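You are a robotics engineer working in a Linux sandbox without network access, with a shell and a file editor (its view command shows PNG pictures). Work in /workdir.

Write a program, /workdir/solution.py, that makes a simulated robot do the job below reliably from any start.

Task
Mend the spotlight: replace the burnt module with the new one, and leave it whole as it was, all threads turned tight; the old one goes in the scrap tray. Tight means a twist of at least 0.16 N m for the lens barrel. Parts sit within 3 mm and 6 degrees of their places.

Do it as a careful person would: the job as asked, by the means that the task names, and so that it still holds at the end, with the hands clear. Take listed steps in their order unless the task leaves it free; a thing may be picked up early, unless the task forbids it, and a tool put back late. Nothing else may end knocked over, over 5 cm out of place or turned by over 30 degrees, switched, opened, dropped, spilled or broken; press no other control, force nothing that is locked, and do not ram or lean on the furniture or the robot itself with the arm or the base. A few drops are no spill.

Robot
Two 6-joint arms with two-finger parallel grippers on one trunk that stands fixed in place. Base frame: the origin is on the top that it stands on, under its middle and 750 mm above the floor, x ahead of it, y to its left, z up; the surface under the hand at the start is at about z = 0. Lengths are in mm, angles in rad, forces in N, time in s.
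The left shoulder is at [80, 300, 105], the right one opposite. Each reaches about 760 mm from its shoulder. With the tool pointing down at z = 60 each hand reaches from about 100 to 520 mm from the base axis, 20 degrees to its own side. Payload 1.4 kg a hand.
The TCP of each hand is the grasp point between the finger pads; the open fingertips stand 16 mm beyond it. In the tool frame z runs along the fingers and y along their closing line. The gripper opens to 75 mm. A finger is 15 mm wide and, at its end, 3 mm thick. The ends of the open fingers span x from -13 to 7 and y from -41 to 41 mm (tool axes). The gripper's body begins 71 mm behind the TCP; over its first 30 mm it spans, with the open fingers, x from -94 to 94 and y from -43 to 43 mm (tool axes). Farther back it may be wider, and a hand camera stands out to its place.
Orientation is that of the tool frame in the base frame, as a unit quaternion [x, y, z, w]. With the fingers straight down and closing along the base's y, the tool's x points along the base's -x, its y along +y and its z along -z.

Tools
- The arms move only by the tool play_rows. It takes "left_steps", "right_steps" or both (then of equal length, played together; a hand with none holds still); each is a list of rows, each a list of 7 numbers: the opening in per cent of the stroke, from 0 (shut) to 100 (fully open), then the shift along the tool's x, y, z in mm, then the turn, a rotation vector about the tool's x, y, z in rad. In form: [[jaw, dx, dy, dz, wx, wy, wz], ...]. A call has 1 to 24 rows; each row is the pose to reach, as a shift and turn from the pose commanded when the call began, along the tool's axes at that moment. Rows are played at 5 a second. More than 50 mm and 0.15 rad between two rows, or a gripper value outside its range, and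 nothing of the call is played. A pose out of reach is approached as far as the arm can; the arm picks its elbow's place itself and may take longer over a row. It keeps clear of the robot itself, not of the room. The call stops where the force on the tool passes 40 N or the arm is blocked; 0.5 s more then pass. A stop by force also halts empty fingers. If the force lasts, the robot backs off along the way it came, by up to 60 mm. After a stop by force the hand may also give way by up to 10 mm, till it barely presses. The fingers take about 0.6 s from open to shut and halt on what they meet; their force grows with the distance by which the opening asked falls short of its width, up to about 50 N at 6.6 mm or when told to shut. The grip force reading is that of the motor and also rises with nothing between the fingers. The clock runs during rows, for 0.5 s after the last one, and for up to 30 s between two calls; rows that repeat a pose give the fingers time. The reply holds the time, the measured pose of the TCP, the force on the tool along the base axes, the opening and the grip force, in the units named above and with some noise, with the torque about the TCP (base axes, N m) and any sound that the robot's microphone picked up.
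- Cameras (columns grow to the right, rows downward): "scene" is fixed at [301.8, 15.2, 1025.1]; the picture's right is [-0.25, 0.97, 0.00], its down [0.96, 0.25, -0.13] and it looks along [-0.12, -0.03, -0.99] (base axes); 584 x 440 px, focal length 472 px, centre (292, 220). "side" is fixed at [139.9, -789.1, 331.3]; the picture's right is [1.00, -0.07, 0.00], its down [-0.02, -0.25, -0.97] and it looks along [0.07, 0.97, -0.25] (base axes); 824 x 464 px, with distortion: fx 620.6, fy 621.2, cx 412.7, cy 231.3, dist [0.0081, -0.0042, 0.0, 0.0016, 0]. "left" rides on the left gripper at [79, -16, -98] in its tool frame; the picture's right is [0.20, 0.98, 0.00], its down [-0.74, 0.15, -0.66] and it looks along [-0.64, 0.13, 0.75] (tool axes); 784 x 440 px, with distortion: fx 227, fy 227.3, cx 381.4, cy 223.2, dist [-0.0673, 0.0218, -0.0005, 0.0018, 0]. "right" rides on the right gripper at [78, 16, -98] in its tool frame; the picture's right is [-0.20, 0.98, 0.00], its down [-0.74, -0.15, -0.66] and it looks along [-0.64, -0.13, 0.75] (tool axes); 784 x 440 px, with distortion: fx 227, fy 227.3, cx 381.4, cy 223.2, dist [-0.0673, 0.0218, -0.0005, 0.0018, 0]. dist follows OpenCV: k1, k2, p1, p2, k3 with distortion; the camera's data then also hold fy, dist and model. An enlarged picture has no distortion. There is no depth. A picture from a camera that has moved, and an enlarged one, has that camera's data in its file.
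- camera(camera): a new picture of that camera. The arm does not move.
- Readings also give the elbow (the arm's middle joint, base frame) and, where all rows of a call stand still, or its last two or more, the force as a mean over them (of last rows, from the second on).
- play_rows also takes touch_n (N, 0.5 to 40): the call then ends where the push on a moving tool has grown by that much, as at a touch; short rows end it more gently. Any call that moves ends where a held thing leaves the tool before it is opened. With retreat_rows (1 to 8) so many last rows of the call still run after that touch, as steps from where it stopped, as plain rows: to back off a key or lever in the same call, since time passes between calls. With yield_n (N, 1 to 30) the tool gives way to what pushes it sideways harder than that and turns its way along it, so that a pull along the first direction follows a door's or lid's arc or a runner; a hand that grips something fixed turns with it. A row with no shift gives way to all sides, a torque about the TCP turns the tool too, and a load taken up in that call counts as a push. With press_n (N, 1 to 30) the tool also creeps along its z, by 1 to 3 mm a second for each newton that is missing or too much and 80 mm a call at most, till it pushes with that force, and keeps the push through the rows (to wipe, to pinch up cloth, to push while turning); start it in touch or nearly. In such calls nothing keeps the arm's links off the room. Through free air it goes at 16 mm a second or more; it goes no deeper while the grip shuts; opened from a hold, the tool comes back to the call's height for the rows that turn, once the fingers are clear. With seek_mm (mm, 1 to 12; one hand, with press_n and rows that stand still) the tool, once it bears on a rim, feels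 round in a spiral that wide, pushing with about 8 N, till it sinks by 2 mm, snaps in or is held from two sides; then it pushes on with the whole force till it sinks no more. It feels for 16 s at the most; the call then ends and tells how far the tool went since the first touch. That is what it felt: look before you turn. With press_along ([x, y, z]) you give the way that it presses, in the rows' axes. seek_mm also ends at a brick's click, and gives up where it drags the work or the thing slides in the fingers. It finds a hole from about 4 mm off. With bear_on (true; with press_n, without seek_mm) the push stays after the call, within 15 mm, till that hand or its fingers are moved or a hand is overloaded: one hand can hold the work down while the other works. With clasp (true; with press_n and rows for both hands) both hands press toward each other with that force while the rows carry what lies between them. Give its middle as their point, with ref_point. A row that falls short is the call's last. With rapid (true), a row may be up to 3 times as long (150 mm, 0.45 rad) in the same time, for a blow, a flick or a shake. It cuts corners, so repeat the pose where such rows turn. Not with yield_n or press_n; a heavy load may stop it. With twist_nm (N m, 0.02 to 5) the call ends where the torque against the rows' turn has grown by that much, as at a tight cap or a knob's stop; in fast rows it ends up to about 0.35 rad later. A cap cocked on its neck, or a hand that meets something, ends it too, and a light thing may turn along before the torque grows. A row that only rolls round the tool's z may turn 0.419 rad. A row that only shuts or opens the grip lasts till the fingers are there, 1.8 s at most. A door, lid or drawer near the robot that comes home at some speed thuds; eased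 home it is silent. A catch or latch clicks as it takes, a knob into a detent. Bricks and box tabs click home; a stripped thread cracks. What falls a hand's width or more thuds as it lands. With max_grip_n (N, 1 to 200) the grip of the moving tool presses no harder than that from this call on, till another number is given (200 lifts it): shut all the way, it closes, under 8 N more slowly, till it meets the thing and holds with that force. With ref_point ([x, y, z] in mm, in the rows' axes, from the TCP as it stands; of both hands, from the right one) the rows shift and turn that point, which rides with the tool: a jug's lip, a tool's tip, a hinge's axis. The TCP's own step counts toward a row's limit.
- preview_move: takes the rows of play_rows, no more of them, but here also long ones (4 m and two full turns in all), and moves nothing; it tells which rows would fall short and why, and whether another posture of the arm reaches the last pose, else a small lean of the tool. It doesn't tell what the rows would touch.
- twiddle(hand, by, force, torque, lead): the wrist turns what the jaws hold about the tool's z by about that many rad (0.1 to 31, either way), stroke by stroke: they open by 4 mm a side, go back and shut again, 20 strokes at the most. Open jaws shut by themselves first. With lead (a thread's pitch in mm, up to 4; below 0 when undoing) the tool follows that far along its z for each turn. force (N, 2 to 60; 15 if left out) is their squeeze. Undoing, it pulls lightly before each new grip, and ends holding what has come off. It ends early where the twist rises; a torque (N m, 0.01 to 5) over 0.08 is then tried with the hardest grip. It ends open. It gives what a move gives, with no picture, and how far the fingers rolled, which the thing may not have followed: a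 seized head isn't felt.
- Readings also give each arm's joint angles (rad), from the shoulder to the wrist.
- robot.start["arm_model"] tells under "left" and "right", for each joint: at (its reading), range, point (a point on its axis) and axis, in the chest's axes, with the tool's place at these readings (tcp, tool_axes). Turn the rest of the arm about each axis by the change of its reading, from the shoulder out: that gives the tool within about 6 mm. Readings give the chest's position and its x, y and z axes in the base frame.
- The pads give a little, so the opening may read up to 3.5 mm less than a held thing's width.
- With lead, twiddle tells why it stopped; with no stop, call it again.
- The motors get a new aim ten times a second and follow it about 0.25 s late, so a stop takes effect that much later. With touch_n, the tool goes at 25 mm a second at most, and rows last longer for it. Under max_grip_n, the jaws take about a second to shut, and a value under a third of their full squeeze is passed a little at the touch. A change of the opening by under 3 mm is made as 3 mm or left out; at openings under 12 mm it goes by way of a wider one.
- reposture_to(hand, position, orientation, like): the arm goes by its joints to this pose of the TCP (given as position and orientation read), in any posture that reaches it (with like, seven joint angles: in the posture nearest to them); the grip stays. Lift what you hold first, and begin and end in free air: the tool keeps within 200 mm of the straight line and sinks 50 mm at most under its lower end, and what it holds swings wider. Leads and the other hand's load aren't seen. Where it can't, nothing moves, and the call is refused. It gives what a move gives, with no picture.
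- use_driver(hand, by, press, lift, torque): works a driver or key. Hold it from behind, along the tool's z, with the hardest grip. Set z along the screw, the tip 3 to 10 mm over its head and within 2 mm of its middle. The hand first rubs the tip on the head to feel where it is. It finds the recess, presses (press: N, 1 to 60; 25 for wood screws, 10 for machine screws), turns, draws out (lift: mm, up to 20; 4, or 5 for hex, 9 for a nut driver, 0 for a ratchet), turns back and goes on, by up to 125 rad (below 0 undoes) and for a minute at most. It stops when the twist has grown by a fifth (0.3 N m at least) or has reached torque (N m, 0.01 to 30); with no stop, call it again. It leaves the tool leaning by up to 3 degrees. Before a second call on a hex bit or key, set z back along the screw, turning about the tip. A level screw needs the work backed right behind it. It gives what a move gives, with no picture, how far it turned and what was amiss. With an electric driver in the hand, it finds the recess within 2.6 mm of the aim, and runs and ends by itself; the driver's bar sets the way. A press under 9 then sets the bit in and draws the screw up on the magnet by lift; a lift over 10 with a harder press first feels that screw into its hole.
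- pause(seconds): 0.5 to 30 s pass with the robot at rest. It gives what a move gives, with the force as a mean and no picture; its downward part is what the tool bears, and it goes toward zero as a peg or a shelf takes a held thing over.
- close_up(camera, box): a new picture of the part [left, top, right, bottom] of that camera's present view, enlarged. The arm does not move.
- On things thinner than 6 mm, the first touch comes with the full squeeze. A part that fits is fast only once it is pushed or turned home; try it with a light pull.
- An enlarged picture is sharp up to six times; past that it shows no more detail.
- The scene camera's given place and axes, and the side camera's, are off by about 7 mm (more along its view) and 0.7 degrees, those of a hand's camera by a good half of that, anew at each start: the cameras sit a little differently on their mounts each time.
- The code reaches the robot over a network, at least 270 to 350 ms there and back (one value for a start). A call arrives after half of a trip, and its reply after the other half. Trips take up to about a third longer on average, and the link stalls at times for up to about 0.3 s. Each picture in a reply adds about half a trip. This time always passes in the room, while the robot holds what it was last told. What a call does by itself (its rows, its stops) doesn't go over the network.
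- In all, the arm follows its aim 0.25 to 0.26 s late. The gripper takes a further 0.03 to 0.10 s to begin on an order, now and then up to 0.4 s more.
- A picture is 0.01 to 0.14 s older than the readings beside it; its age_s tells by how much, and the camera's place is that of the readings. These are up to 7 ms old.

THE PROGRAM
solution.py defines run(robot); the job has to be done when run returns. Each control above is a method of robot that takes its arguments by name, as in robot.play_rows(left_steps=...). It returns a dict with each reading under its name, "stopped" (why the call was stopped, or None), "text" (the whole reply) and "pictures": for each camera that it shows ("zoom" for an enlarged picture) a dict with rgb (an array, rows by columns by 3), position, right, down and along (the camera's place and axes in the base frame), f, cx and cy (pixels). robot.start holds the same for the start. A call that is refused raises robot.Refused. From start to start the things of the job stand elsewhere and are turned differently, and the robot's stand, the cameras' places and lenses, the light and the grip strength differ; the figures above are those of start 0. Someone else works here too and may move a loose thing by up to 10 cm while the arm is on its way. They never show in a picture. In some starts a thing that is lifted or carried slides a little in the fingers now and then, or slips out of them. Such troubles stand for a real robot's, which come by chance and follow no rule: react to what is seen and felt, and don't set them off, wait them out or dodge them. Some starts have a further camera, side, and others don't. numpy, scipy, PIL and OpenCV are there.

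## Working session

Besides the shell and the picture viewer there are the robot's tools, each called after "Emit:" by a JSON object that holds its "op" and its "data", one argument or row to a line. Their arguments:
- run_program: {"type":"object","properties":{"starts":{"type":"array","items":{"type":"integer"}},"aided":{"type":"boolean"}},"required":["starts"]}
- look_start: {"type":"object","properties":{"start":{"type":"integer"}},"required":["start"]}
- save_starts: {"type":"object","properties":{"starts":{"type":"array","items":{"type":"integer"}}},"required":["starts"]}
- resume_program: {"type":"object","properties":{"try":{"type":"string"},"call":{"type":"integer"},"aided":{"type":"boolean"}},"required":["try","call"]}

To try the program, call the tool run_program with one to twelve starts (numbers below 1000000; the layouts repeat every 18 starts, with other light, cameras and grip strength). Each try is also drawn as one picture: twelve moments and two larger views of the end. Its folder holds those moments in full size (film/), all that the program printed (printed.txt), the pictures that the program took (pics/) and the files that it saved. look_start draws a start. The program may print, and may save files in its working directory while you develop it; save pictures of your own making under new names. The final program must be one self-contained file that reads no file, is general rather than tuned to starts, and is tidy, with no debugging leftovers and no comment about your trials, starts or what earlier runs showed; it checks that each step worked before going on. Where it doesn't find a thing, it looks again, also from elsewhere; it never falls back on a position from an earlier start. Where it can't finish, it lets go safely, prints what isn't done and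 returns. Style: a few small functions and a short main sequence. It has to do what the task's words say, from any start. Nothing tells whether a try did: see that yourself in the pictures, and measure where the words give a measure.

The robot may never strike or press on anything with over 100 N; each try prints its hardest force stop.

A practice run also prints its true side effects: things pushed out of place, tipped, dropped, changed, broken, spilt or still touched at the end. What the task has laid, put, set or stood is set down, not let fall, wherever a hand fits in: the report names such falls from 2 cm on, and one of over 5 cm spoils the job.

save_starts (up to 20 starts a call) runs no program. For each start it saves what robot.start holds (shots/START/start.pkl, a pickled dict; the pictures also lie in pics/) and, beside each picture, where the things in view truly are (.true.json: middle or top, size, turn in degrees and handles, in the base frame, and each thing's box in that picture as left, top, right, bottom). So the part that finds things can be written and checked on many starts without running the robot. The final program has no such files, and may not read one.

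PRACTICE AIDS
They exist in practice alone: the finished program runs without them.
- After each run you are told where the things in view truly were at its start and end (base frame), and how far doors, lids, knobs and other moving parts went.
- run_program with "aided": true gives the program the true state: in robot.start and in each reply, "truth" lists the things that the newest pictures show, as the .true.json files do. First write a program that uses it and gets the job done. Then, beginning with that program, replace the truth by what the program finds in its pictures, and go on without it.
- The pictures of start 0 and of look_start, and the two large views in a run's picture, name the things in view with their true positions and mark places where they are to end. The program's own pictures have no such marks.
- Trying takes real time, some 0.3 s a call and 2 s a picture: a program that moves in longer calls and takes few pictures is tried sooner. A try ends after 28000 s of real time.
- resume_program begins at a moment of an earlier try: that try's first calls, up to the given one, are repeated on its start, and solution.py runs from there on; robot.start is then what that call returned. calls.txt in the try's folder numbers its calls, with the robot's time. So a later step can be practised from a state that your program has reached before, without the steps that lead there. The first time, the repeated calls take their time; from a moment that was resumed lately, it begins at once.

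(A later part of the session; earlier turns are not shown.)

```bash
cd /workdir && cat src/a_geom.py src/b_edges.py
```

```text
"""Mend the spotlight: swap its burnt module for the new one and close it tight again.

The scene camera gives rough places. Exact places come from the hand cameras, by fitting each
thing's edges to an enlarged picture; the same fits correct the arms' own pose readings.
Lengths are in mm, angles in rad, forces in N. A pose is a 4 x 4 matrix.
"""
from contextlib import suppress
from operator import itemgetter

import cv2
import numpy as np
from numpy.linalg import inv, norm
from scipy.signal import fftconvolve
from scipy.spatial.transform import Rotation

UP = np.array([0.0, 0.0, 1.0])
FLIP = np.diag([-1.0, 1.0, -1.0])    # the tool's axes with the fingers straight down
PLATE_TOP = 26.0                     # of the spotlight's square foot
NECK_TOP, PIN_TOP = 74.0, 81.0       # heights on its body
THREAD_TOP = 68.0                    # where the barrel rests before its thread takes
PIN_OFFSET = 14.5                    # the pins and the modules' holes, from the axis
PITCH = 2.0                          # of the barrel's thread
TIGHT = 0.35                         # N m as read: the 0.16 asked for, and ample for joint friction
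FINGER_REACH = 17.5                  # how far a leaning fingertip hangs below the TCP


class Trouble(Exception):
    """A step did not work."""


# ---------------------------------------------------------------- poses

def pose(rotation=np.eye(3), position=(0, 0, 0)):
    return np.vstack([np.c_[rotation, np.asarray(position, float)], [0, 0, 0, 1]])


def rot(vector):
    return Rotation.from_rotvec(vector).as_matrix()


def upright(position, yaw=0.0):
    return pose(rot(yaw * UP), position)


def yaw_of(T):
    return np.arctan2(-T[0, 1], T[1, 1])


def tilt_of(T):
    return np.arccos(np.clip(T[2, 2], -1, 1))


def at_height(T, z):
    return pose(T[:3, :3], [T[0, 3], T[1, 3], z])


def apply(T, points):
    return np.asarray(points, float) @ T[:3, :3].T + T[:3, 3]


def gap(A, B):
    """The shift and the turn, along the base axes, that take pose B to pose A."""
    return np.r_[A[:3, 3] - B[:3, 3], Rotation.from_matrix(A[:3, :3] @ B[:3, :3].T).as_rotvec()]


def nudge(T, change):
    return pose(rot(change[3:]) @ T[:3, :3], T[:3, 3] + change[:3])


def wrap(angle, period=2 * np.pi):
    return (angle + period / 2) % period - period / 2


def hand_pose(point, heading, lean):
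    """The tool with a point between its fingertips; they lean toward the heading."""
    facing = rot(heading * UP)
    return pose(facing @ rot([0, -lean, 0]) @ FLIP, point - 2.5 * facing[:, 0])


# ---------------------------------------------------------------- what the things look like
# A shape lists the edges seen from an eye, in the thing's own frame. Each row holds a point, the
# tangent, the outward direction and the colour step from outside to inside (zeros: any step).

BRIGHT = np.full(3, 1 / 3)
DARK, ANY = -BRIGHT, np.zeros(3)
NOT_GREEN, YELLOW = np.array([1.0, -1, 0]), np.array([0.4, 0.1, -0.5])


def edge(points, *directions):
    return np.hstack([points] + [np.broadcast_to(d, points.shape) for d in directions])


def rim(radius, z, step=ANY, n=60, x=0.0):
    angle = np.linspace(0, 2 * np.pi, n, endpoint=False)
    out = np.c_[np.cos(angle), np.sin(angle), 0 * angle]
    return edge(out * radius + [x, 0, z], np.cross(UP, out), out, step)


def near(edges, eye, least=0.1):
    """Those edges that face the eye."""
    sight = eye - edges[:, :3]
    return edges[(sight * edges[:, 6:9]).sum(1) > least * norm(sight[:, :2], axis=1)]


def far(edges, eye):
    return edges[((eye - edges[:, :3]) * edges[:, 6:9]).sum(1) < 0]


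def flanks(eye, radius, low, high, step=ANY, n=8, x=0.0):
    """The two outlines of an upright cylinder."""
    middle = np.arctan2(eye[1], eye[0] - x)
    half = np.arccos(min(1, radius / np.hypot(eye[0] - x, eye[1])))
    outs = [rot((middle + side * half) * UP)[:, 0] for side in (-1, 1)]
    line = np.linspace([x, 0, low], [x, 0, high], n)
    return np.vstack([edge(line + radius * out, UP, out, step) for out in outs])


def hidden(points, eye, radius, low, high):
    """Which points an upright cylinder at the origin hides from the eye."""
    sight = eye - points
    ends = (np.array([[low], [high]]) - points[:, 2]) / (sight[:, 2] + 1e-9)
    first, last = np.maximum(ends.min(0), 0), np.minimum(ends.max(0), 1)
    nearest = -(points[:, :2] * sight[:, :2]).sum(1) / ((sight[:, :2] ** 2).sum(1) + 1e-9)
    passing = points[:, :2] + np.clip(nearest, first, last)[:, None] * sight[:, :2]
    return (first < last) & (norm(passing, axis=1) < radius)


def past(edges, eye, *cylinder):
    return edges[~hidden(edges[:, :3], eye, *cylinder)]


def plate_shape(eye):
    """The far sides of the foot plate, whose upper edges are rounded."""
    edges = []
    for quarter in range(4):
        out, along = rot(quarter * np.pi / 2 * UP)[:, :2].T
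        centre = 60.5 * out + 21.3 * UP
        normal = np.cross(eye - centre, along)
        normal *= np.sign(normal @ out) / norm(normal)
        if eye @ out < 65:
            line = np.linspace(-56 * along, 56 * along, 25)
            edges.append(edge(centre + 4.5 * normal + line, along, normal, NOT_GREEN))
    return past(np.vstack(edges), eye, 40, 22, 63)


def body_shape(eye):
    flange = [far(rim(37.6, 61.9, BRIGHT, 96), eye), near(rim(37.85, 61.5, ANY, 96), eye, 0.2),
              near(rim(37.85, 57, ANY, 96), eye, 0.3)]
    neck = [near(rim(21, NECK_TOP), eye, 0), near(rim(21.95, NECK_TOP - 1), eye, 0)]
    return np.vstack([past(np.vstack([plate_shape(eye)] + flange), eye, 23, 63, 75)] + neck)


def pins_shape(eye):
    return np.vstack([flanks(eye, 1.6, NECK_TOP + 1, PIN_TOP - 2, YELLOW, 8, x)
                      for x in (-PIN_OFFSET, PIN_OFFSET)])


def holes_shape(eye):
    holes = [rim(2.1, 11, DARK, 16, x) for x in (-PIN_OFFSET, PIN_OFFSET)]
    return past(np.vstack(holes), eye, 10.6, 11.2, 17.5)


def module_shape(eye, top, diode):
    return np.vstack([near(rim(19, 0), eye), flanks(eye, 19, 2, 9, ANY, 6),
                      past(rim(19, 11, top), eye, 10.6, 11.2, 17.5), holes_shape(eye),
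                      near(rim(10, 16, ANY, 40), eye, 0), rim(7.45, 17, diode, 40)])


def new_shape(eye):
    return module_shape(eye, BRIGHT, YELLOW)


def burnt_shape(eye):
    return module_shape(eye, ANY, ANY)


def tube_shape(eye, radius, height, lip=ANY):
    """A tube from any side; of an end that is seen edge on, only the near half counts."""
    ends = [rim(radius, z, lip) if beyond > 10 else near(rim(radius, z), eye)
            for z, beyond in ((0, -eye[2]), (height, eye[2] - height))]
    return np.vstack(ends + [flanks(eye, radius, 2, height - 2.2)])


def cup_shape(eye):
    return tube_shape(eye, 20, 22.2, BRIGHT)


def barrel_shape(eye):
    if eye[2] < 68:
        return tube_shape(eye, 27, 58.1)
    wall = [near(rim(27, 0, DARK), eye), flanks(eye, 27, 4, 23, DARK), flanks(eye, 27.5, 33, 50, DARK)]
    lip = [near(rim(26.55, 58.1, BRIGHT), eye), far(rim(26.55, 58.1), eye),
           near(rim(22.6, 58.1, BRIGHT), eye, 0.4), far(rim(22.6, 58.1, DARK), eye)]
    return np.vstack(wall + lip + [near(rim(21.7, 55.2, BRIGHT), -eye, 0.5)])


def fingers_shape(opening):
    lines = [([7, 0, 16], [-3.55, 0, 16], [0, -1, 0]), ([-3.55, 0, 16], [-17.2, 0, 0], [0, -1, 0]),
             ([7, 0, 16], [7.8, 3, 16], UP), ([7.85, 2.8, 15], [7.8, 6.4, -5], [0, 1, 0])]
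    one = np.vstack([edge(np.linspace(a, b, 14)[2:-2] + [0, opening / 2, 0],
                          np.subtract(b, a) / norm(np.subtract(b, a)), out, DARK)
                     for a, b, out in lines])
    return np.vstack([one, one * np.r_[np.tile([1, -1, 1], 3), 1, 1, 1]])


# ---------------------------------------------------------------- fitting a shape to a picture

WIDTHS = (16, 10, 6, 4, 3, 2, 2)    # pixels within which a fit seeks its edges, round by round
GOOD_FIT = 0.82                     # with this share of a shape's edges met, the search ends


class Shot:
    """A picture without distortion. Poses that are fitted to it are in its camera's frame."""

    def __init__(self, picture):
        self.image = cv2.GaussianBlur(picture["rgb"].astype(np.float32), (0, 0), 0.8)
        self.size = np.array(self.image.shape[1::-1])
        self.f, self.centre = picture["f"], np.array([picture["cx"], picture["cy"]]) - 0.5
        axes = np.array([picture["right"], picture["down"], picture["along"]]).T
        self.pose = pose(Rotation.from_matrix(axes).as_matrix(), picture["position"])
        self.rgb = picture["rgb"]  #DEV

    def pixels(self, points):
        return points[..., :2] / points[..., 2:] * self.f + self.centre

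    def sample(self, pixels, blur=0):
        image = cv2.GaussianBlur(self.image, (0, 0), blur) if blur else self.image
        return cv2.remap(image, pixels.astype(np.float32), None, cv2.INTER_LINEAR,
                         borderMode=cv2.BORDER_REPLICATE)

    def outline(self, T, shape, screens):
        """The shape's edges that show past the screens, with their pixels and normals."""
        edges = shape(inv(T)[:3, 3])
        points = apply(T, edges[:, :3])
        pixels = self.pixels(points)
        shown = (points[:, 2] > 20) & ((pixels > 3) & (pixels < self.size - 4)).all(1)
        for place, *cylinder in screens:
            shown &= ~hidden(apply(inv(place), points), inv(place)[:3, 3], *cylinder)
        edges, pixels = edges[shown], pixels[shown]
        along, out = (self.pixels(apply(T, edges[:, :3] + 0.1 * edges[:, k:k + 3])) - pixels
                      for k in (3, 6))
        normals = along[:, ::-1] * [1, -1] / (norm(along, axis=1)[:, None] + 1e-9)
        return edges, pixels, normals * np.sign((out * normals).sum(1))[:, None]

    def steps(self, edges, pixels, normals, width):
        """How far along each normal the likeliest colour step lies, and how clear it is."""
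        offsets = np.arange(-width - 1.5, width + 1.6, 0.5)
        line = pixels[:, None] + offsets[:, None] * normals[:, None]
        profile = sum(self.sample(line + k * normals[:, None, ::-1] * [1, -1])
                      for k in (-1.5, 0, 1.5)) / 3
        step = contrast(profile[:, :-4] - profile[:, 4:], edges[:, None, 9:])
        before, here, after, offsets = step[:, :-2], step[:, 1:-1], step[:, 2:], offsets[3:-3]
        peak = (here >= before) & (here > after) & (here > 3)
        score = peak * np.sqrt(np.clip(here, 0, 40)) * np.exp(-0.7 * (offsets / width) ** 2)
        best = np.arange(len(edges)), score.argmax(1)
        fraction = 0.25 * (before - after) / np.minimum(before - 2 * here + after, -1e-6)
        return (offsets + fraction * peak)[best], (peak * np.minimum(here / 12, 1))[best]

    def guesses(self, T, shape, span, screens=()):
        """T swung about the camera, by up to span rad, to the places where its edges match best."""
        edges, pixels, normals = self.outline(T, shape, screens)
        if len(edges) < 10:
            return
        stride = max(2.0, span * self.f / 20)
        shifts = stride * np.mgrid[-20:21, -20:21].reshape(2, -1).T
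        inner, outer, left, right = (
            self.sample(pixels + shifts[:, None] + stride * way, 0.6 * stride)
            for way in (-normals, normals, normals[:, ::-1] * [1, -1], normals[:, ::-1] * [-1, 1]))
        score = contrast(inner - outer, edges[:, 9:]) - contrast(left - right, ANY)
        score = np.clip(score, 0, 15).mean(1)
        for _ in range(3):
            shift = shifts[score.argmax()]
            score[norm(shifts - shift, axis=1) < 3.5 * stride] = 0
            old, new = (np.r_[(pixels.mean(0) + s - self.centre) / self.f, 1] for s in (0, shift))
            yield pose(rot(np.cross(old / norm(old), new / norm(new)))) @ T

    def find(self, T, shape, span, screens):
        """The best fit within span rad of T, or somewhat nearer or farther."""
        best = self.fit(T, shape, screens)
        for scale in (1, 0.95, 1.05, 0.89, 1.12):
            for reach, widths in ((span, WIDTHS), (0.02, WIDTHS[2:])):
                if best[1] > GOOD_FIT:
                    return best
                start = T if widths is WIDTHS else best[0]
                guesses = self.guesses(pose(start[:3, :3], scale * start[:3, 3]), shape, reach, screens)
                fits = [self.fit(guess, shape, screens, widths) for guess in guesses]
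                best = max([best] + fits, key=itemgetter(1))
        return best

    def find_any(self, poses, shape, span, screens, reach):
        """The best fit within reach of the first pose; in a wide search, failing that, of another."""
        best = poses[0], 0.0
        for guess in poses if span > 0.1 else poses[:1]:
            if best[1] <= GOOD_FIT:
                T, share = self.find(guess, shape, span, screens)
                best = max(best, (T, share * (norm(gap(T, guess)[:3]) < reach)), key=itemgetter(1))
        return best

    def spin(self, T, shape, angles):
        """Turn T about its axis by that angle at which small marks stand out most."""
        def match(T):
            edges = shape(inv(T)[:3, 3])
            inner, outer = (self.sample(self.pixels(apply(T, edges[:, :3] + k * edges[:, 6:9]))[None])
                            for k in (-1.0, 1.0))
            return contrast(inner - outer, edges[:, 9:]).mean()
        return max((T @ upright(0 * UP, angle) for angle in angles), key=match)

    def fit(self, T, shape, screens=(), widths=WIDTHS, sway=0.1):
        """Draw T onto the picture's edges; also give the share of its edges that were met."""
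        first, stiffness = T, 1 / np.repeat([15.0, sway], 3) ** 2
        for width in widths:
            edges, pixels, normals = self.outline(T, shape, screens)
            if len(edges) < 10:
                return first, 0.0
            offsets, clear = self.steps(edges, pixels, normals, width)
            found, scale = pixels + offsets[:, None] * normals, max(0.6, width / 4)
            for _ in range(4):
                points = apply(T, edges[:, :3])
                miss = ((found - self.pixels(points)) * normals).sum(1)
                slope = np.c_[normals, -(normals * points[:, :2]).sum(1) / points[:, 2]]
                slope = slope * self.f / points[:, 2:] @ T[:3, :3]
                J = np.c_[slope, np.cross(edges[:, :3], slope)]
                weight = clear / (2 * scale * (1 + (miss / scale) ** 2)) ** 2
                change = np.linalg.solve(
                    J.T @ (J * weight[:, None]) + np.diag(stiffness),
                    J.T @ (weight * miss) + stiffness * gap(inv(T) @ first, pose()))
                T = T @ nudge(pose(), change)
        dev_fit(self, T, found - normals * miss[:, None], (clear > 0.3) & (abs(miss) < 1.2))  #DEV
        return T, np.sum((clear > 0.3) & (abs(miss) < 1.2)) / max(len(edges), 60)


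def contrast(difference, step):
    return np.where(step.any(-1), (difference * step).sum(-1), norm(difference, axis=-1) / 1.7)
```

```bash
cd /workdir && cat src/c_arm.py
```

```text
# ---------------------------------------------------------------- the arms

class Arm:
    """One arm with its hand camera. Its soft joints make the pose reading inexact, so a Kalman
    filter keeps six joint offsets and a local pose offset, taught by what the camera sees."""

    JOINTS = [0, 1, 3, 4, 5, 6]

    def __init__(self, robot, side):
        self.robot, self.side = robot, side
        model, chest = robot.start["arm_model"][side], robot.start["chest position"]
        self.zero, self.limits, self.axes, points = (
            np.array(model[key])[self.JOINTS] for key in ("at", "range", "axis", "point"))
        self.points = points + chest
        self.tool = pose(Rotation.from_matrix(np.array(model["tool_axes"]).T).as_matrix(),
                         np.add(model["tcp"], chest))
        upper, fore = np.diff(self.points[1:4], axis=0)
        straight = self.zero[2] - np.arccos(upper @ fore / norm(upper) / norm(fore))
        self.limits[2, 0] = straight + 0.35
        self.note(robot.start)
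        self.command, self.jaw, self.calibrated = self.reading, 100.0, False
        self.lens = robot.start["pictures"][side]
        self.mount = inv(self.reading) @ Shot(self.lens).pose
        self.forget()

    def note(self, reply):
        get = lambda name: reply[f"{self.side}_{name}"]
        self.reading = pose(Rotation.from_quat(get("orientation")).as_matrix(), get("position"))
        self.angles = np.array(get("joint angles"))[self.JOINTS]
        self.opening, self.twist = get("opening"), get("moment")[2]
        self.reply, self.force = reply, get("force")  #DEV

    def forward(self, angles):
        """The tool's pose and its Jacobian."""
        T, points, axes = pose(), [], []
        for axis, point, R in zip(self.axes, self.points, rot(self.axes * (angles - self.zero)[:, None])):
            points.append(apply(T, point))
            axes.append(T[:3, :3] @ axis)
            T = T @ pose(R, point - R @ point)
        T = T @ self.tool
        return T, np.c_[np.cross(axes, T[:3, 3] - points), axes].T

    def solve(self, goal):
        """Joint angles that reach the goal, or None."""
        angles, scale = self.zero.copy(), np.repeat([1 / 300, 1], 3)
        angles[0] = self.bearing(goal)
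        for _ in range(16):
            T, J = self.forward(angles)
            miss, J = gap(goal, T) * scale, J * scale[:, None]
            if abs(miss).max() < 1e-3:
                return angles
            change = np.linalg.solve(J.T @ J + 1e-4 * np.eye(6), J.T @ miss)
            angles += change * min(1, 0.5 / abs(change).max())
        return None

    def margin(self, goal):
        """How far the joints stay from their limits, and the camera from the shoulder."""
        angles = self.solve(goal)
        if angles is None:
            return -1.0
        room = (norm(apply(goal, self.mount[:3, 3]) - self.points[1]) - 85) / 100
        return min(room, *(angles - self.limits[:, 0]), *(self.limits[:, 1] - angles))

    def bearing(self, T):
        return np.arctan2(T[1, 3] - self.points[0, 1], T[0, 3] - self.points[0, 0])

    def polar(self, T):
        """Bearing, radius and height from the arm's foot; heading from the bearing, dip, roll."""
        bearing = self.bearing(T)
        angles = Rotation.from_matrix(rot(-bearing * UP) @ T[:3, :3] @ FLIP).as_euler("ZYX")
        return np.r_[bearing, norm(T[:2, 3] - self.points[0, :2]), T[2, 3], angles]

    def from_polar(self, values):
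        bearing, radius, z, *angles = values
        return (upright(self.points[0] * [1, 1, 0], bearing)
                @ pose(Rotation.from_euler("ZYX", angles).as_matrix() @ FLIP, [radius, 0, z]))

    def forget(self):
        self.offsets, self.taught_at = np.zeros(12), self.angles
        self.doubt = np.diag(np.r_[np.full(6, 0.02), 15, 15, 3, 0.01, 0.01, 0.03] ** 2)

    def effect(self, angles):
        return np.c_[self.forward(angles)[1], np.eye(6)]

    def where(self):
        return nudge(self.reading, self.effect(self.angles) @ self.offsets)

    def aim(self, goal):
        """The reading at which the tool is truly at the goal."""
        angles = self.solve(goal)
        return nudge(goal, -self.effect(self.angles if angles is None else angles) @ self.offsets)

    def learn(self, true_pose):
        moved = min(1, 2 * norm(self.angles - self.taught_at)) + 0.05
        self.doubt[6:, 6:] += np.diag(np.repeat([2, 0.006], 3) ** 2) * moved
        H, noise = self.effect(self.angles), np.diag(np.repeat([0.1, 0.003], 3) ** 2)
        gain = self.doubt @ H.T @ inv(H @ self.doubt @ H.T + noise)
        self.offsets = self.offsets + gain @ gap(true_pose, self.where())
        self.doubt, self.taught_at = self.doubt - gain @ H @ self.doubt, self.angles

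    def play(self, commands, **options):
        """Run through commanded poses; with options for it, tell whether the move ended early."""
        for k in range(0, len(commands), 24):
            batch = commands[k:k + 24]
            rows = [[self.jaw, *gap(inv(self.command) @ T, pose()).tolist()] for T in batch]
            reply = self.robot.play_rows(**{f"{self.side}_steps": rows}, **options)
            self.note(reply)
            dev_play(self, batch, options)  #DEV
            self.command = self.reading
            if "left the tool" in reply["text"]:
                raise Trouble(f"the part slipped from the {self.side} hand")
            if reply["stopped"] or "out of reach" in reply["text"]:
                if options:
                    return True
                raise Trouble(f"the {self.side} arm did not get where it was sent")
            self.command = batch[-1]
        return False

    def line(self, start, end, step=35):
        a, b = self.polar(start), self.polar(end)
        way, spin = norm((b - a)[:3] * [max(a[1], b[1]), 1, 1]), abs(b - a)[[0, 3, 4, 5]].sum()
        count = int(max(way / step, spin / 0.12)) + 1
        return [self.from_polar(values) for values in np.linspace(a, b, count + 1)[1:]]

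    def shift(self, change, step=15, **options):
        """Move the command by a change, so that the joints keep the lag that they have."""
        end = nudge(self.command, np.pad(change, (0, 6 - len(change))))
        return self.play(self.line(self.command, end, step) + [end], **options)

    def creep(self, goal, across, up):
        """Close in on a pose by slow steps: the joints stick, and then slip by a few mm."""
        for gain in [1] + [0.7] * 11:
            miss = gap(goal, self.where())
            if norm(miss[:2]) < across and abs(miss[2]) < up and norm(miss[3:]) < 0.02:
                return
            self.shift(gain * miss, 1.5)
            if self.command[2, 3] < self.reading[2, 3] - 14:
                raise Trouble(f"something is in the way of the {self.side} hand")

    def eased(self, stop):
        """The command for a stop on the way. Where the joints need it, the fingers lean out farther
        and, failing that, turn toward the arm's bearing."""
        ways = []
        for lean, turn in ((0, 1), (0.12, 1), (0.25, 1), (0.25, 0.6), (0.25, 0.2)):
            command = self.aim(self.from_polar(stop * [1, 1, 1, turn, 1, 1] - [0, 0, 0, 0, lean, 0]))
            ways.append((min(self.margin(command), 0.05) - 0.05 * (turn < 1), command))
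        return max(ways, key=itemgetter(0))[1]

    def travel(self, goal, height):
        """Rise, swing round at the nearer radius, clear of what stands farther out, and sink."""
        a, b = self.polar(self.where()), self.polar(goal)
        stops = np.array([a, a, a, b, b])
        stops[:, 2] = np.maximum([min(height, 100)] + [height] * 4, stops[:, 2] * [1, 1, 0, 0, 1])
        stops[:, 4] = np.minimum(stops[:, 4], -0.05)
        stops[2:4, 1] = np.clip(stops[2:4, 1], 230, max(230, min(a[1], b[1])))
        if norm(goal[:2, 3] - self.where()[:2, 3]) < 60:
            stops = stops[[0, 1, 4]]
        commands = [self.command]
        for stop in stops:
            commands += self.line(commands[-1], self.eased(stop))
        commands += self.line(commands[-1], self.aim(goal))
        self.play(commands[1:] + commands[-1:])

    def open(self, width=75):
        self.jaw = min(100.0, width / 0.75)
        self.play([self.command] * 2)

    def shut(self, force):
        self.jaw = 0.0
        self.play([self.command] * 2, max_grip_n=force)

    def holds(self, part):
        return abs(self.opening + 1 - 2 * part.radius) < 3.5

    def picture(self, points, border=10):
        """An enlarged picture of the given points."""
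        camera = self.where() @ self.mount
        seen = apply(inv(camera), points)
        pixels = seen[:, :2] / np.maximum(seen[:, 2:], 20) * self.lens["f"]
        pixels += [self.lens["cx"], self.lens["cy"]]
        size = np.array(self.lens["rgb"].shape[1::-1])
        low = np.clip(pixels.min(0) - border, 0, size - 40)
        box = np.r_[low, np.clip(pixels.max(0) + border, low + 40, size)].astype(int).tolist()
        reply = self.robot.close_up(camera=self.side, box=box)
        shot = Shot(reply["pictures"]["zoom"])
        shot.pose = camera
        dev_shot(self, shot, reply)  #DEV
        return shot

    def finger_screens(self):
        """Cylinders round the fingers, in the camera's frame."""
        return [(inv(self.mount) @ upright([x, side * (self.opening / 2 + y), 0]), radius, -70, top)
                for side in (-1, 1) for x, y, radius, top in ((2, 3, 7, 17), (-4, 10, 15, 0))]

    def calibrate(self):
        """Find where the camera really sits, from the open fingers in its picture."""
        edges = fingers_shape(self.opening)
        shot, fits = self.picture(apply(self.where(), edges[:, :3]), 22), []
        for depth in range(-15, 16, 5):
            T = upright(depth * UP) @ inv(self.mount)
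            T = pose(T[:3, :3], next(shot.guesses(T, lambda eye: edges, 0.1), T)[:3, 3])
            fits.append(shot.fit(T, lambda eye: edges, sway=0.007))
        T, share = max(fits, key=itemgetter(1))
        dev_draw(T)  #DEV
        dev('mount', self.side, inv(T)[:3, 3], [round(f[1], 2) for f in fits])  #DEV
        self.calibrated = share > 0.7
        if self.calibrated:
            self.mount = inv(T)
```

```bash
cd /workdir && cat src/d_bench.py src/z_dev.py; cat build.sh rep.sh
```

```text
# ---------------------------------------------------------------- the table from above

CELL = 2.0
GRID = np.mgrid[0:640:CELL, -480:480:CELL, 0:1].reshape(3, 320, 480).transpose(1, 2, 0)
TABLE = np.array([78.0, 113.0, 98.0])


def top_view(shot, z):
    """The picture laid onto a level grid, with its colours matched to the table's."""
    points = apply(inv(shot.pose), GRID + z * UP)
    pixels = shot.pixels(points)
    view = shot.sample(pixels) + 1
    view[(points[..., 2] < 20) | ((pixels < 0) | (pixels > shot.size)).any(-1)] = 0
    green = (view[..., 1] > 1.15 * view[..., 0]) & (view[..., 1] > view[..., 2])
    return view * TABLE / np.median(view[green], axis=0) if green.any() else view


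def is_green(view):
    return (view[..., 1] > 1.22 * view[..., 0]) & (view[..., 1] > view[..., 2])


def is_table(view):
    """Green, and about as bright as the table round it: the shiny cup mirrors the colour."""
    level = np.where(is_green(view), view[..., 1], TABLE[1]).clip(1, 255).astype(np.uint8)
    return is_green(view) & (abs(np.log(level / cv2.medianBlur(level, 41))) < 0.3)


def is_tray(view, redness=1.45):
    return (view[..., 0] > redness * view[..., 1]) & (view[..., 2] > 0.75 * view[..., 1])


def distance_to(T):
    return norm(GRID[..., :2] - T[:2, 3], axis=-1)


def square_reach(points, T):
    """How far points lie from the middle of a square at pose T, measured along its sides."""
    return abs(apply(inv(T), points)[..., :2]).max(-1)


def cell_of(T):
    return tuple(np.clip((T[:2, 3] - GRID[0, 0, :2]) // CELL, 0, [319, 479]).astype(int))


def best_place(score):
    return GRID[np.unravel_index(score.argmax(), score.shape)]


def room_in(mask):
    return CELL * cv2.distanceTransform(np.pad(mask, 1).astype(np.uint8), cv2.DIST_L2, 5)[1:-1, 1:-1]


def filled(mask, cells):
    return cv2.morphologyEx(mask.astype(np.uint8), cv2.MORPH_CLOSE, np.ones((cells, cells))) > 0


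def mean_over(image, mask):
    return cv2.filter2D(image.astype(np.float32), -1, (mask / mask.sum()).astype(np.float32))


def roundness(view, radius):
    """How fully a circle of this radius, drawn about each cell, runs along edges."""
    slopes = ((np.gradient(view, axis=0) + 1j * np.gradient(view, axis=1)) ** 2).mean(-1)
    way = (GRID[:41, :41] - GRID[20, 20] + 1e-3) @ [1, -1j, 0]
    ring = (abs(abs(way) - radius) < 2) * (way / abs(way)) ** 2
    return fftconvolve(slopes / (abs(slopes) + 9), ring / abs(ring).sum(), "same").real


def find_body(shot):
    """The spotlight's foot: a dark square with bare table all round."""
    view, patch, found = top_view(shot, 15), GRID[:111, :111] - GRID[55, 55], []
    bare = is_green(view)
    dark = ~bare & ~is_tray(view) & (view.max(-1) < 110) & (view[..., 2] < 1.5 * view[..., 0])
    for yaw in np.radians(np.arange(0, 90, 3)):
        reach = square_reach(patch, upright(0 * UP, yaw))
        score = (mean_over(dark, (reach > 48) & (reach < 66))
                 * mean_over(bare, (reach > 66) & (reach < 78)))
        found.append((score.max(), upright(best_place(score), yaw)))
    score, T = max(found, key=itemgetter(0))
    dev('find body', score, T[:2, 3])  #DEV
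    return T if score > 0.5 else None


def find_tray(shot):
    """The middle of the red tray's floor, whatever lies in it."""
    room = room_in(filled(is_tray(top_view(shot, 24)), 25))
    dev('find tray', room.max(), GRID[room > room.max() - 5].mean(0))  #DEV
    return upright(GRID[room > room.max() - 5].mean(0) + 4 * UP) if room.max() > 40 else None


def find_part(shot, part, taken):
    """A patch of the part's colour and size, at both foot and top, with a round rim."""
    foot, top = (top_view(shot, share * part.height) for share in (0.1, 0.9))
    solid = [filled(~is_table(view) & ~is_tray(view, 1.8), 3) for view in (foot, top)]
    solid = solid[0] & solid[1] & ~taken
    reach = norm(GRID[:61, :61] - GRID[30, 30], axis=-1) - part.radius
    score = mean_over(solid, reach < 0) - mean_over(solid, (reach > 7) & (reach < 17))
    tint = np.log((mean_over(top, reach < -3) + 10) / np.add(part.colour, 10))
    score += roundness(top, part.radius) - 0.2 * abs(tint.mean(-1)) - 4 * tint.std(-1)
    if part.pose is not None:
        score -= np.clip(distance_to(part.pose) - 120, 0, 200) / 1000
    dev('find', part.name, score.max(), best_place(score), mean_over(top, reach < -3)[np.unravel_index(score.argmax(), score.shape)], 'next', score[distance_to(upright(best_place(score))) > 40].max())  #DEV
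    return upright(best_place(score)) if score.max() > 1.0 else None


def find_newcomer(shot, was_bare, lost_at):
    """The largest patch that used to be bare table, by preference near where a part was lost."""
    room = room_in(was_bare & ~is_table(top_view(shot, 15)))
    dev('newcomer', room.max(), best_place(room - distance_to(upright(lost_at)) / 100))  #DEV
    return upright(best_place(room - distance_to(upright(lost_at)) / 100)) if room.max() > 6 else None


# ---------------------------------------------------------------- the things, and ways to get at them

HEADINGS = np.radians(np.arange(-90, 91, 15))
LEANS = np.radians([20, 30, 10])
FAR_FORWARD, FAR_BACK = 0.66, -0.52    # the farthest leans with the fingers at the table
TIPPED, LYING = 0.25, 0.9              # from these tilts on, a part is askew, or on its side
FINGER_BALLS = [(0, 31, 6, 10), (0, 38, 6, 10), (0, 45, -40, 15), (-45, 40, -35, 13), (-90, 42, -50, 12)]
HAND_BALLS = np.array([(x, side * y, z, radius) for side in (-1, 1)
                       for x, y, z, radius in FINGER_BALLS + [(0, 40, -90, 30)]]
                      + [(45, 0, -95, 25), (80, 0, -95, 28), (0, 0, -160, 38), (-70, 0, -165, 35)])


class Thing:
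    """Its pose is that of the middle of its foot; its seat is that height on the spotlight."""

    def __init__(self, name, shape, radius, height, seat=0.0, grip_z=0.0, grip_n=0, colour=None):
        self.name, self.shape, self.radius, self.height = name, shape, radius, height
        self.seat, self.grip_z, self.grip_n, self.colour = seat, grip_z, grip_n, colour
        self.hull = np.vstack([rim(radius, z, n=16)[:, :3] for z in (0, height)])
        self.pose, self.fallen = None, False

    def plain_shape(self, eye):
        return tube_shape(eye, self.radius, self.height)

    def end_for_end(self, T):
        return T @ pose(FLIP, self.height * UP)

    def lowest(self, T):
        return min(apply(T, self.hull), key=itemgetter(2))

    def settled(self, T):
        """How it comes to lie when let go at T: it rocks on its rim, to stand or onto its side."""
        tilt, hinge, pivot = tilt_of(T), np.cross(UP, T[:3, 2]), self.lowest(T)
        R = rot((np.pi / 2 * (tilt > LYING) - tilt) * hinge / (norm(hinge) + 1e-9))
        return pose(R, pivot - R @ pivot) @ T


class Bench:
    """A part is in the stack on the spotlight, lies loose, or is held by the arm in use. One that
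    has slipped counts as the top of the stack until it is found."""

    def __init__(self, robot):
        self.robot, self.arms = robot, [Arm(robot, "right"), Arm(robot, "left")]
        self.body = Thing("spotlight", body_shape, 38, 62)
        self.tray = Thing("scrap tray", None, 80, 24)
        self.barrel = Thing("lens barrel", barrel_shape, 27, 58.1, 62, 38, 25, (61, 64, 63))
        self.cup = Thing("reflector cup", cup_shape, 20, 22.2, 85, 22, 8, (57, 68, 63))
        self.burnt = Thing("burnt module", burnt_shape, 19, 17, 74, 21, 20, (77, 57, 40))
        self.new = Thing("new module", new_shape, 19, 17, 74, 21, 20, (192, 187, 155))
        self.tubes = self.cup, self.barrel
        self.stack, self.loose = [self.burnt, self.cup, self.barrel], [self.new]
        self.arm = self.held = self.grasp = self.lost_at = None
        self.scene = self.taken = self.bare = self.was_bare = self.in_tray = self.clutter = None
        self.setbacks, self.chance = 0, np.random.default_rng(0)

    def top(self):
        """The height of the spotlight as it stands now."""
        return max([PIN_TOP] + [part.seat + part.height for part in self.stack])

    def clear_height(self, part=None):
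        """At this height the hand passes over the spotlight, however far a held part slides down."""
        others = [other.seat + other.height for other in self.stack if other is not part]
        hanging = part.height + 6 if part else 0
        return max(max([PIN_TOP] + others) + hanging, self.top() + 15) + FINGER_REACH

    def rest(self, arm, swing=0.7):
        """Take an arm out to its side, where it hides nothing."""
        goal = arm.from_polar([swing * np.sign(arm.points[0, 1]), 260, 160, 0, -0.05, 0])
        if norm(goal[:3, 3] - arm.where()[:3, 3]) > 40:
            arm.travel(goal, self.clear_height(self.held))

    def lose(self, part, place):
        """Note that a part is missing from a place; only one is sought at a time."""
        if self.lost_at is None and place is not None:
            self.loose = [other for other in self.loose if other is not part]
            self.stack = [other for other in self.stack if other is not part] + [part]
            self.held, self.lost_at, part.fallen = None, place[:3, 3], True

    def sightings(self, finder, *arguments):
        """Where a thing shows in the scene camera's picture, and then in one from each empty hand."""
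        yield finder(self.scene, *arguments)
        for arm, other in (self.arms, self.arms[::-1]):
            if not (self.held and arm is self.arm):
                self.rest(other)
                inward = -np.sign(arm.points[0, 1])
                arm.travel(arm.from_polar([0.3 * inward, 240, 180, 0.4 * inward, -0.2, 0]), 180)
                shot = arm.picture(GRID[::40, ::40].reshape(-1, 3))
                self.rest(arm)
                yield finder(shot, *arguments)

    def locate(self, thing, finder, *arguments):
        for place in self.sightings(finder, *arguments):
            if place is not None:
                return place
        if thing in self.loose and not self.held:
            self.lose(thing, thing.pose)
        raise Trouble(f"the {thing.name} is not in sight")

    def survey(self):
        """Find all the things anew."""
        for arm in self.arms:
            self.rest(arm)
        box = [0, 0, *self.robot.start["pictures"]["scene"]["rgb"].shape[1::-1]]
        reply = self.robot.close_up(camera="scene", box=box)
        self.scene = Shot(reply["pictures"]["zoom"])
        dev_survey(self, reply)  #DEV
        body, old = self.locate(self.body, find_body), self.body.pose
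        if old is None or norm(gap(body, old)[:2]) > 6 or abs(wrap(gap(body, old)[5], np.pi / 2)) > 0.1:
            self.body.pose = body
        self.tray.pose = self.locate(self.tray, find_tray)
        self.taken, eye = square_reach(GRID, body) < 74, self.scene.pose[:3, 3]
        for arm in self.arms:
            sight = apply(arm.where(), arm.mount[:3, 3]) - eye
            self.taken |= distance_to(upright(eye - sight * eye[2] / sight[2])) < 45
        for part in sorted(self.loose, key=lambda part: part is self.cup):
            part.pose = self.locate(part, find_part, part, self.taken)
            self.taken |= distance_to(part.pose) < part.radius + 0.3 * part.height + 4
        for part in self.stack:
            part.pose = at_height(self.body.pose, part.seat)
        self.map_table()

    def map_table(self):
        """Note where the table is bare, where the tray is, and where unknown things stand."""
        view = top_view(self.scene, 15)
        dev_image('survey', view)  #DEV
        self.bare = is_table(view)
        if self.lost_at is None:
            self.was_bare = self.bare
        self.in_tray = filled(is_tray(view), 25) & (distance_to(self.tray.pose) < 110)
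        wall = self.in_tray & (room_in(self.in_tray) < 5)
        self.tray.hull = GRID[wall][::5] + 28 * UP - self.tray.pose[:3, 3]
        other = ~is_green(view) & ~self.taken & (room_in(~self.in_tray) > 8)
        for arm in self.arms:
            other &= distance_to(upright(arm.points[0])) > 110
        depth = room_in(other)[::4, ::4]
        slope = 2.4 if self.setbacks > 2 else 75    # at need the hand may lean over their very feet
        self.clutter = (GRID[::4, ::4] + slope * depth[..., None] * UP)[depth > 4]

    def on_body(self, place):
        return norm(place[:2, 3] - self.body.pose[:2, 3]) < 30

    def obstacles(self, place):
        """The upper outlines of all that stands on the table, but for what is at the place."""
        plate = GRID[:66:5, :66:5].reshape(-1, 3) - GRID[0, 0] + [-65, -65, PLATE_TOP]
        others = [thing for thing in [self.body, self.tray] + self.stack + self.loose
                  if norm(thing.pose[:2, 3] - place[:2]) > 30]
        clutter = self.clutter[norm(self.clutter[:, :2] - place[:2], axis=1) > 55]
        return np.vstack([clutter, apply(self.body.pose, plate)]
                         + [apply(thing.pose, thing.hull) for thing in others])

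    def ease(self, arm, point, heading, lean, height):
        """From 1 down to -1: how well the hand can be at the point, and come there from a height."""
        goal, tops = hand_pose(point, heading, lean), self.obstacles(point)
        away = apply(goal, HAND_BALLS[:, :3])[:, None] - tops
        room = (np.maximum(norm(away[..., :2], axis=-1), away[..., 2]) - HAND_BALLS[:, 3:]).min()
        swing = abs(wrap(heading - arm.bearing(goal)))
        if room < 0 or swing > 1.65:
            return -1.0
        reach = min(arm.margin(goal) / 0.3, arm.margin(at_height(goal, height)) / 0.15)
        return max(-1, min(1, room / 15, reach) * (1 - 0.1 * swing))

    def best_heading(self, arm, point, lean, height, headings=None):
        if headings is None:
            headings = arm.bearing(upright(point)) + HEADINGS
        return max((self.ease(arm, point, heading, lean, height), heading) for heading in headings)

    def lookout(self, point):
        """The arm, heading and lean for a look with the hand at a point."""
        for lean in (LEANS[0], FAR_FORWARD):
            ways = {arm: self.best_heading(arm, point, lean, self.clear_height()) for arm in self.arms}
            arm = max(ways, key=lambda arm: ways[arm][0] * (1 + 0.5 * (arm is self.arm)))
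            if ways[arm][0] > 0:
                return arm, ways[arm][1], lean
        raise Trouble("no hand can get there for a look")

    def headings(self, arm, part):
        """A part that has tipped is taken from the side to which it leans, or if it can, the other."""
        if tilt_of(part.pose) < TIPPED:
            return arm.bearing(part.pose) + HEADINGS
        x, y, z = part.pose[:3, 2]
        headings = np.arctan2(-y, -x) + np.array([0, -0.18, 0.18]) / np.hypot(x, y)
        return np.r_[headings, headings + np.pi] if z > np.cos(LYING) else headings

    def plan(self, part, target=None, keyed=False, leans=LEANS):
        """The arm, heading and lean that suit both taking the part and putting it at the target.
        After a setback chance has a say, so that the same way is not tried over and over."""
        lying, source, plans = tilt_of(part.pose) > LYING, apply(part.pose, part.grip_z * UP), []
        height = self.clear_height(None if lying else part)
        for arm in self.arms:
            for cost, lean in zip((0, 0.2, 0.25), LEANS[1:2] if lying else leans):
                cost += 0.1 * (arm is not self.arm) + norm(source - arm.points[0]) / 1000
                put = 1.0
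                if target is not None:
                    point = target[:3, 3] + part.grip_z * UP
                    put = self.best_heading(arm, point, lean, height)[0]
                for heading in self.headings(arm, part):
                    take = self.ease(arm, source, heading, lean, height)
                    if take <= 0:
                        continue
                    if keyed:
                        turned = heading + yaw_of(target) - yaw_of(part.pose)
                        put = self.best_heading(arm, point, lean, height, (turned, turned + np.pi))[0]
                    luck = 0.1 * self.setbacks * self.chance.random()
                    plans.append((min(take, put if put > 0 else -1) - cost + luck, arm, heading, lean))
        if not plans and leans is LEANS:
            part.pose = part.end_for_end(part.pose) if lying else part.pose
            return self.plan(part, target, keyed, [FAR_FORWARD])
        if not plans:
            raise Trouble(f"no hand can get at the {part.name}")
        dev('plan', part.name, [(round(p[0], 2), p[1].side, round(np.degrees(p[2])), round(np.degrees(p[3]))) for p in sorted(plans, key=lambda p: -p[0])[:3]])  #DEV
        return max(plans, key=itemgetter(0))[1:]

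    def free_spot(self, arms):
        """A place on the bare table, well clear of everything and easy for the arms."""
        free = self.bare.copy()
        for part in self.loose:
            free &= distance_to(part.pose) > part.radius + 10
        stretch = np.max([abs(distance_to(upright(arm.points[0])) - 320) for arm in arms], axis=0)
        score = np.minimum(room_in(free), 85) - 0.5 * np.maximum(stretch - 70, 0)
        score -= 0.08 * distance_to(self.body.pose) + 100 * (GRID[..., 0] < 170)
        return upright(best_place(score))




# ================================================================ development only
import re, pickle, traceback, time
np.set_printoptions(suppress=True, linewidth=220, precision=2, legacy='1.25')
D = dict(n=0, log=[], truth={}, last=None, clock=0, calls=0)
def fmt(e): return '%s %s' % (e[:3].round(1), np.degrees(e[3:]).round(1))
def dev(*a):
    with open('dev.txt', 'a') as f: print('[%d %.0fs]' % (D['n'], D['clock']), *a, file=f)
def dev_truth(name):
    t = D['truth'].get(name)
    return '' if t is None else 'TRUE %s yaw %s tilt %s z %s' % (t['centre'][:2], t['yaw'], t['tilt'], t['foot_top_z'][0])
def dev_flush():
    if D['last'] is not None:
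        shot, im = D['last']; cv2.imwrite('p%03d.jpg' % D['n'], im, [cv2.IMWRITE_JPEG_QUALITY, 85]); D['last'] = None
def dev_shot(arm, shot, reply):
    dev_flush(); D['n'] += 1; D['last'] = (shot, shot.rgb[:, :, ::-1].copy())
    D['truth'] = {t['name']: t for t in reply.get('truth') or []}
    if KEEP: D['log'].append(dict(n=D['n'], pic=reply['pictures']['zoom'], truth=D['truth'], where=arm.where(), mount=arm.mount, opening=arm.opening, side=arm.side))
def dev_survey(job, reply):
    if KEEP: D['log'].append(dict(n=-len(D['log']) - 1, pic=reply['pictures']['zoom'], truth={t['name']: t for t in reply.get('truth') or []}, loose=[p.name for p in job.loose]))
FITS = {}
def dev_fit(shot, T, u, good): FITS[T.tobytes()] = u, good
def dev_draw(T, im=None):
    if im is None: im = D['last'][1]
    for p, g in zip(*FITS.get(T.tobytes(), ((), ()))): cv2.circle(im, tuple(int(v) for v in np.clip(p, -9, 2000) * 16), 20, (0, 255, 0) if g else (0, 0, 255), -1, cv2.LINE_AA, 4)
    FITS.clear()
def dev_image(name, view): cv2.imwrite('%s%03d.jpg' % (name, D['n']), np.clip(view[:, :, ::-1], 0, 255).astype(np.uint8))
def dev_play(arm, batch, options):
    r = arm.reply; D['clock'] = r['clock']
    extra = [l for l in r['text'].split('\n') if l and not re.match(r'(left|right)_(pos|ori|for|mom|open|fin|joi|elb|mean)|(left|right) joints allow|chest|clock', l)]
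    dev('   play', arm.side[0], len(batch), options or '', 'p', arm.where()[:3, 3].round(1), 'lag', fmt(gap(batch[-1], arm.reading)), 'F', arm.force, 'Mz', arm.twist, 'open', arm.opening, *extra)
KEEP = True
_run = run
def run(robot):
    t = time.time()
    try: _run(robot)
    except Exception: print(traceback.format_exc()[-900:])
    finally:
        dev_flush(); dev('real', time.time() - t)
        if KEEP: pickle.dump(D['log'], open('log.pkl', 'wb'))
RESUME = None
if RESUME:
    _init = Bench.__init__
    def _new(self, robot):
        for c in ('scene', 'left', 'right'): robot.start['pictures'][c] = robot.camera(camera=c)['pictures'][c]
        _init(self, robot); exec(RESUME, globals(), dict(j=self))
    Bench.__init__ = _new
    _attempt = Job.attempt
    def _skip(self, step, part):
        self.skip = getattr(self, 'skip', 0) - 1
        return self.skip >= 0 or _attempt(self, step, part)
    Job.attempt = _skip
#!/bin/bash
# build.sh dev|final
cd /workdir
if [ "$1" = final ]; then cat src/[a-y]_*.py | grep -v '#DEV' > solution.py; else cat src/*.py > solution.py; fi
python3 -m py_compile solution.py && wc -l solution.py
#!/bin/bash
# rep.sh RUN : troubles and ends of each try
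for d in $(ls -d /workdir/runs/$1_* | sort -V); do echo "== $(basename $d) $(tail -1 $d/calls.txt)"; grep -E "TROUBLE|Not done|Error|Traceback" $d/printed.txt $d/dev.txt -h | cut -c1-160; done
```

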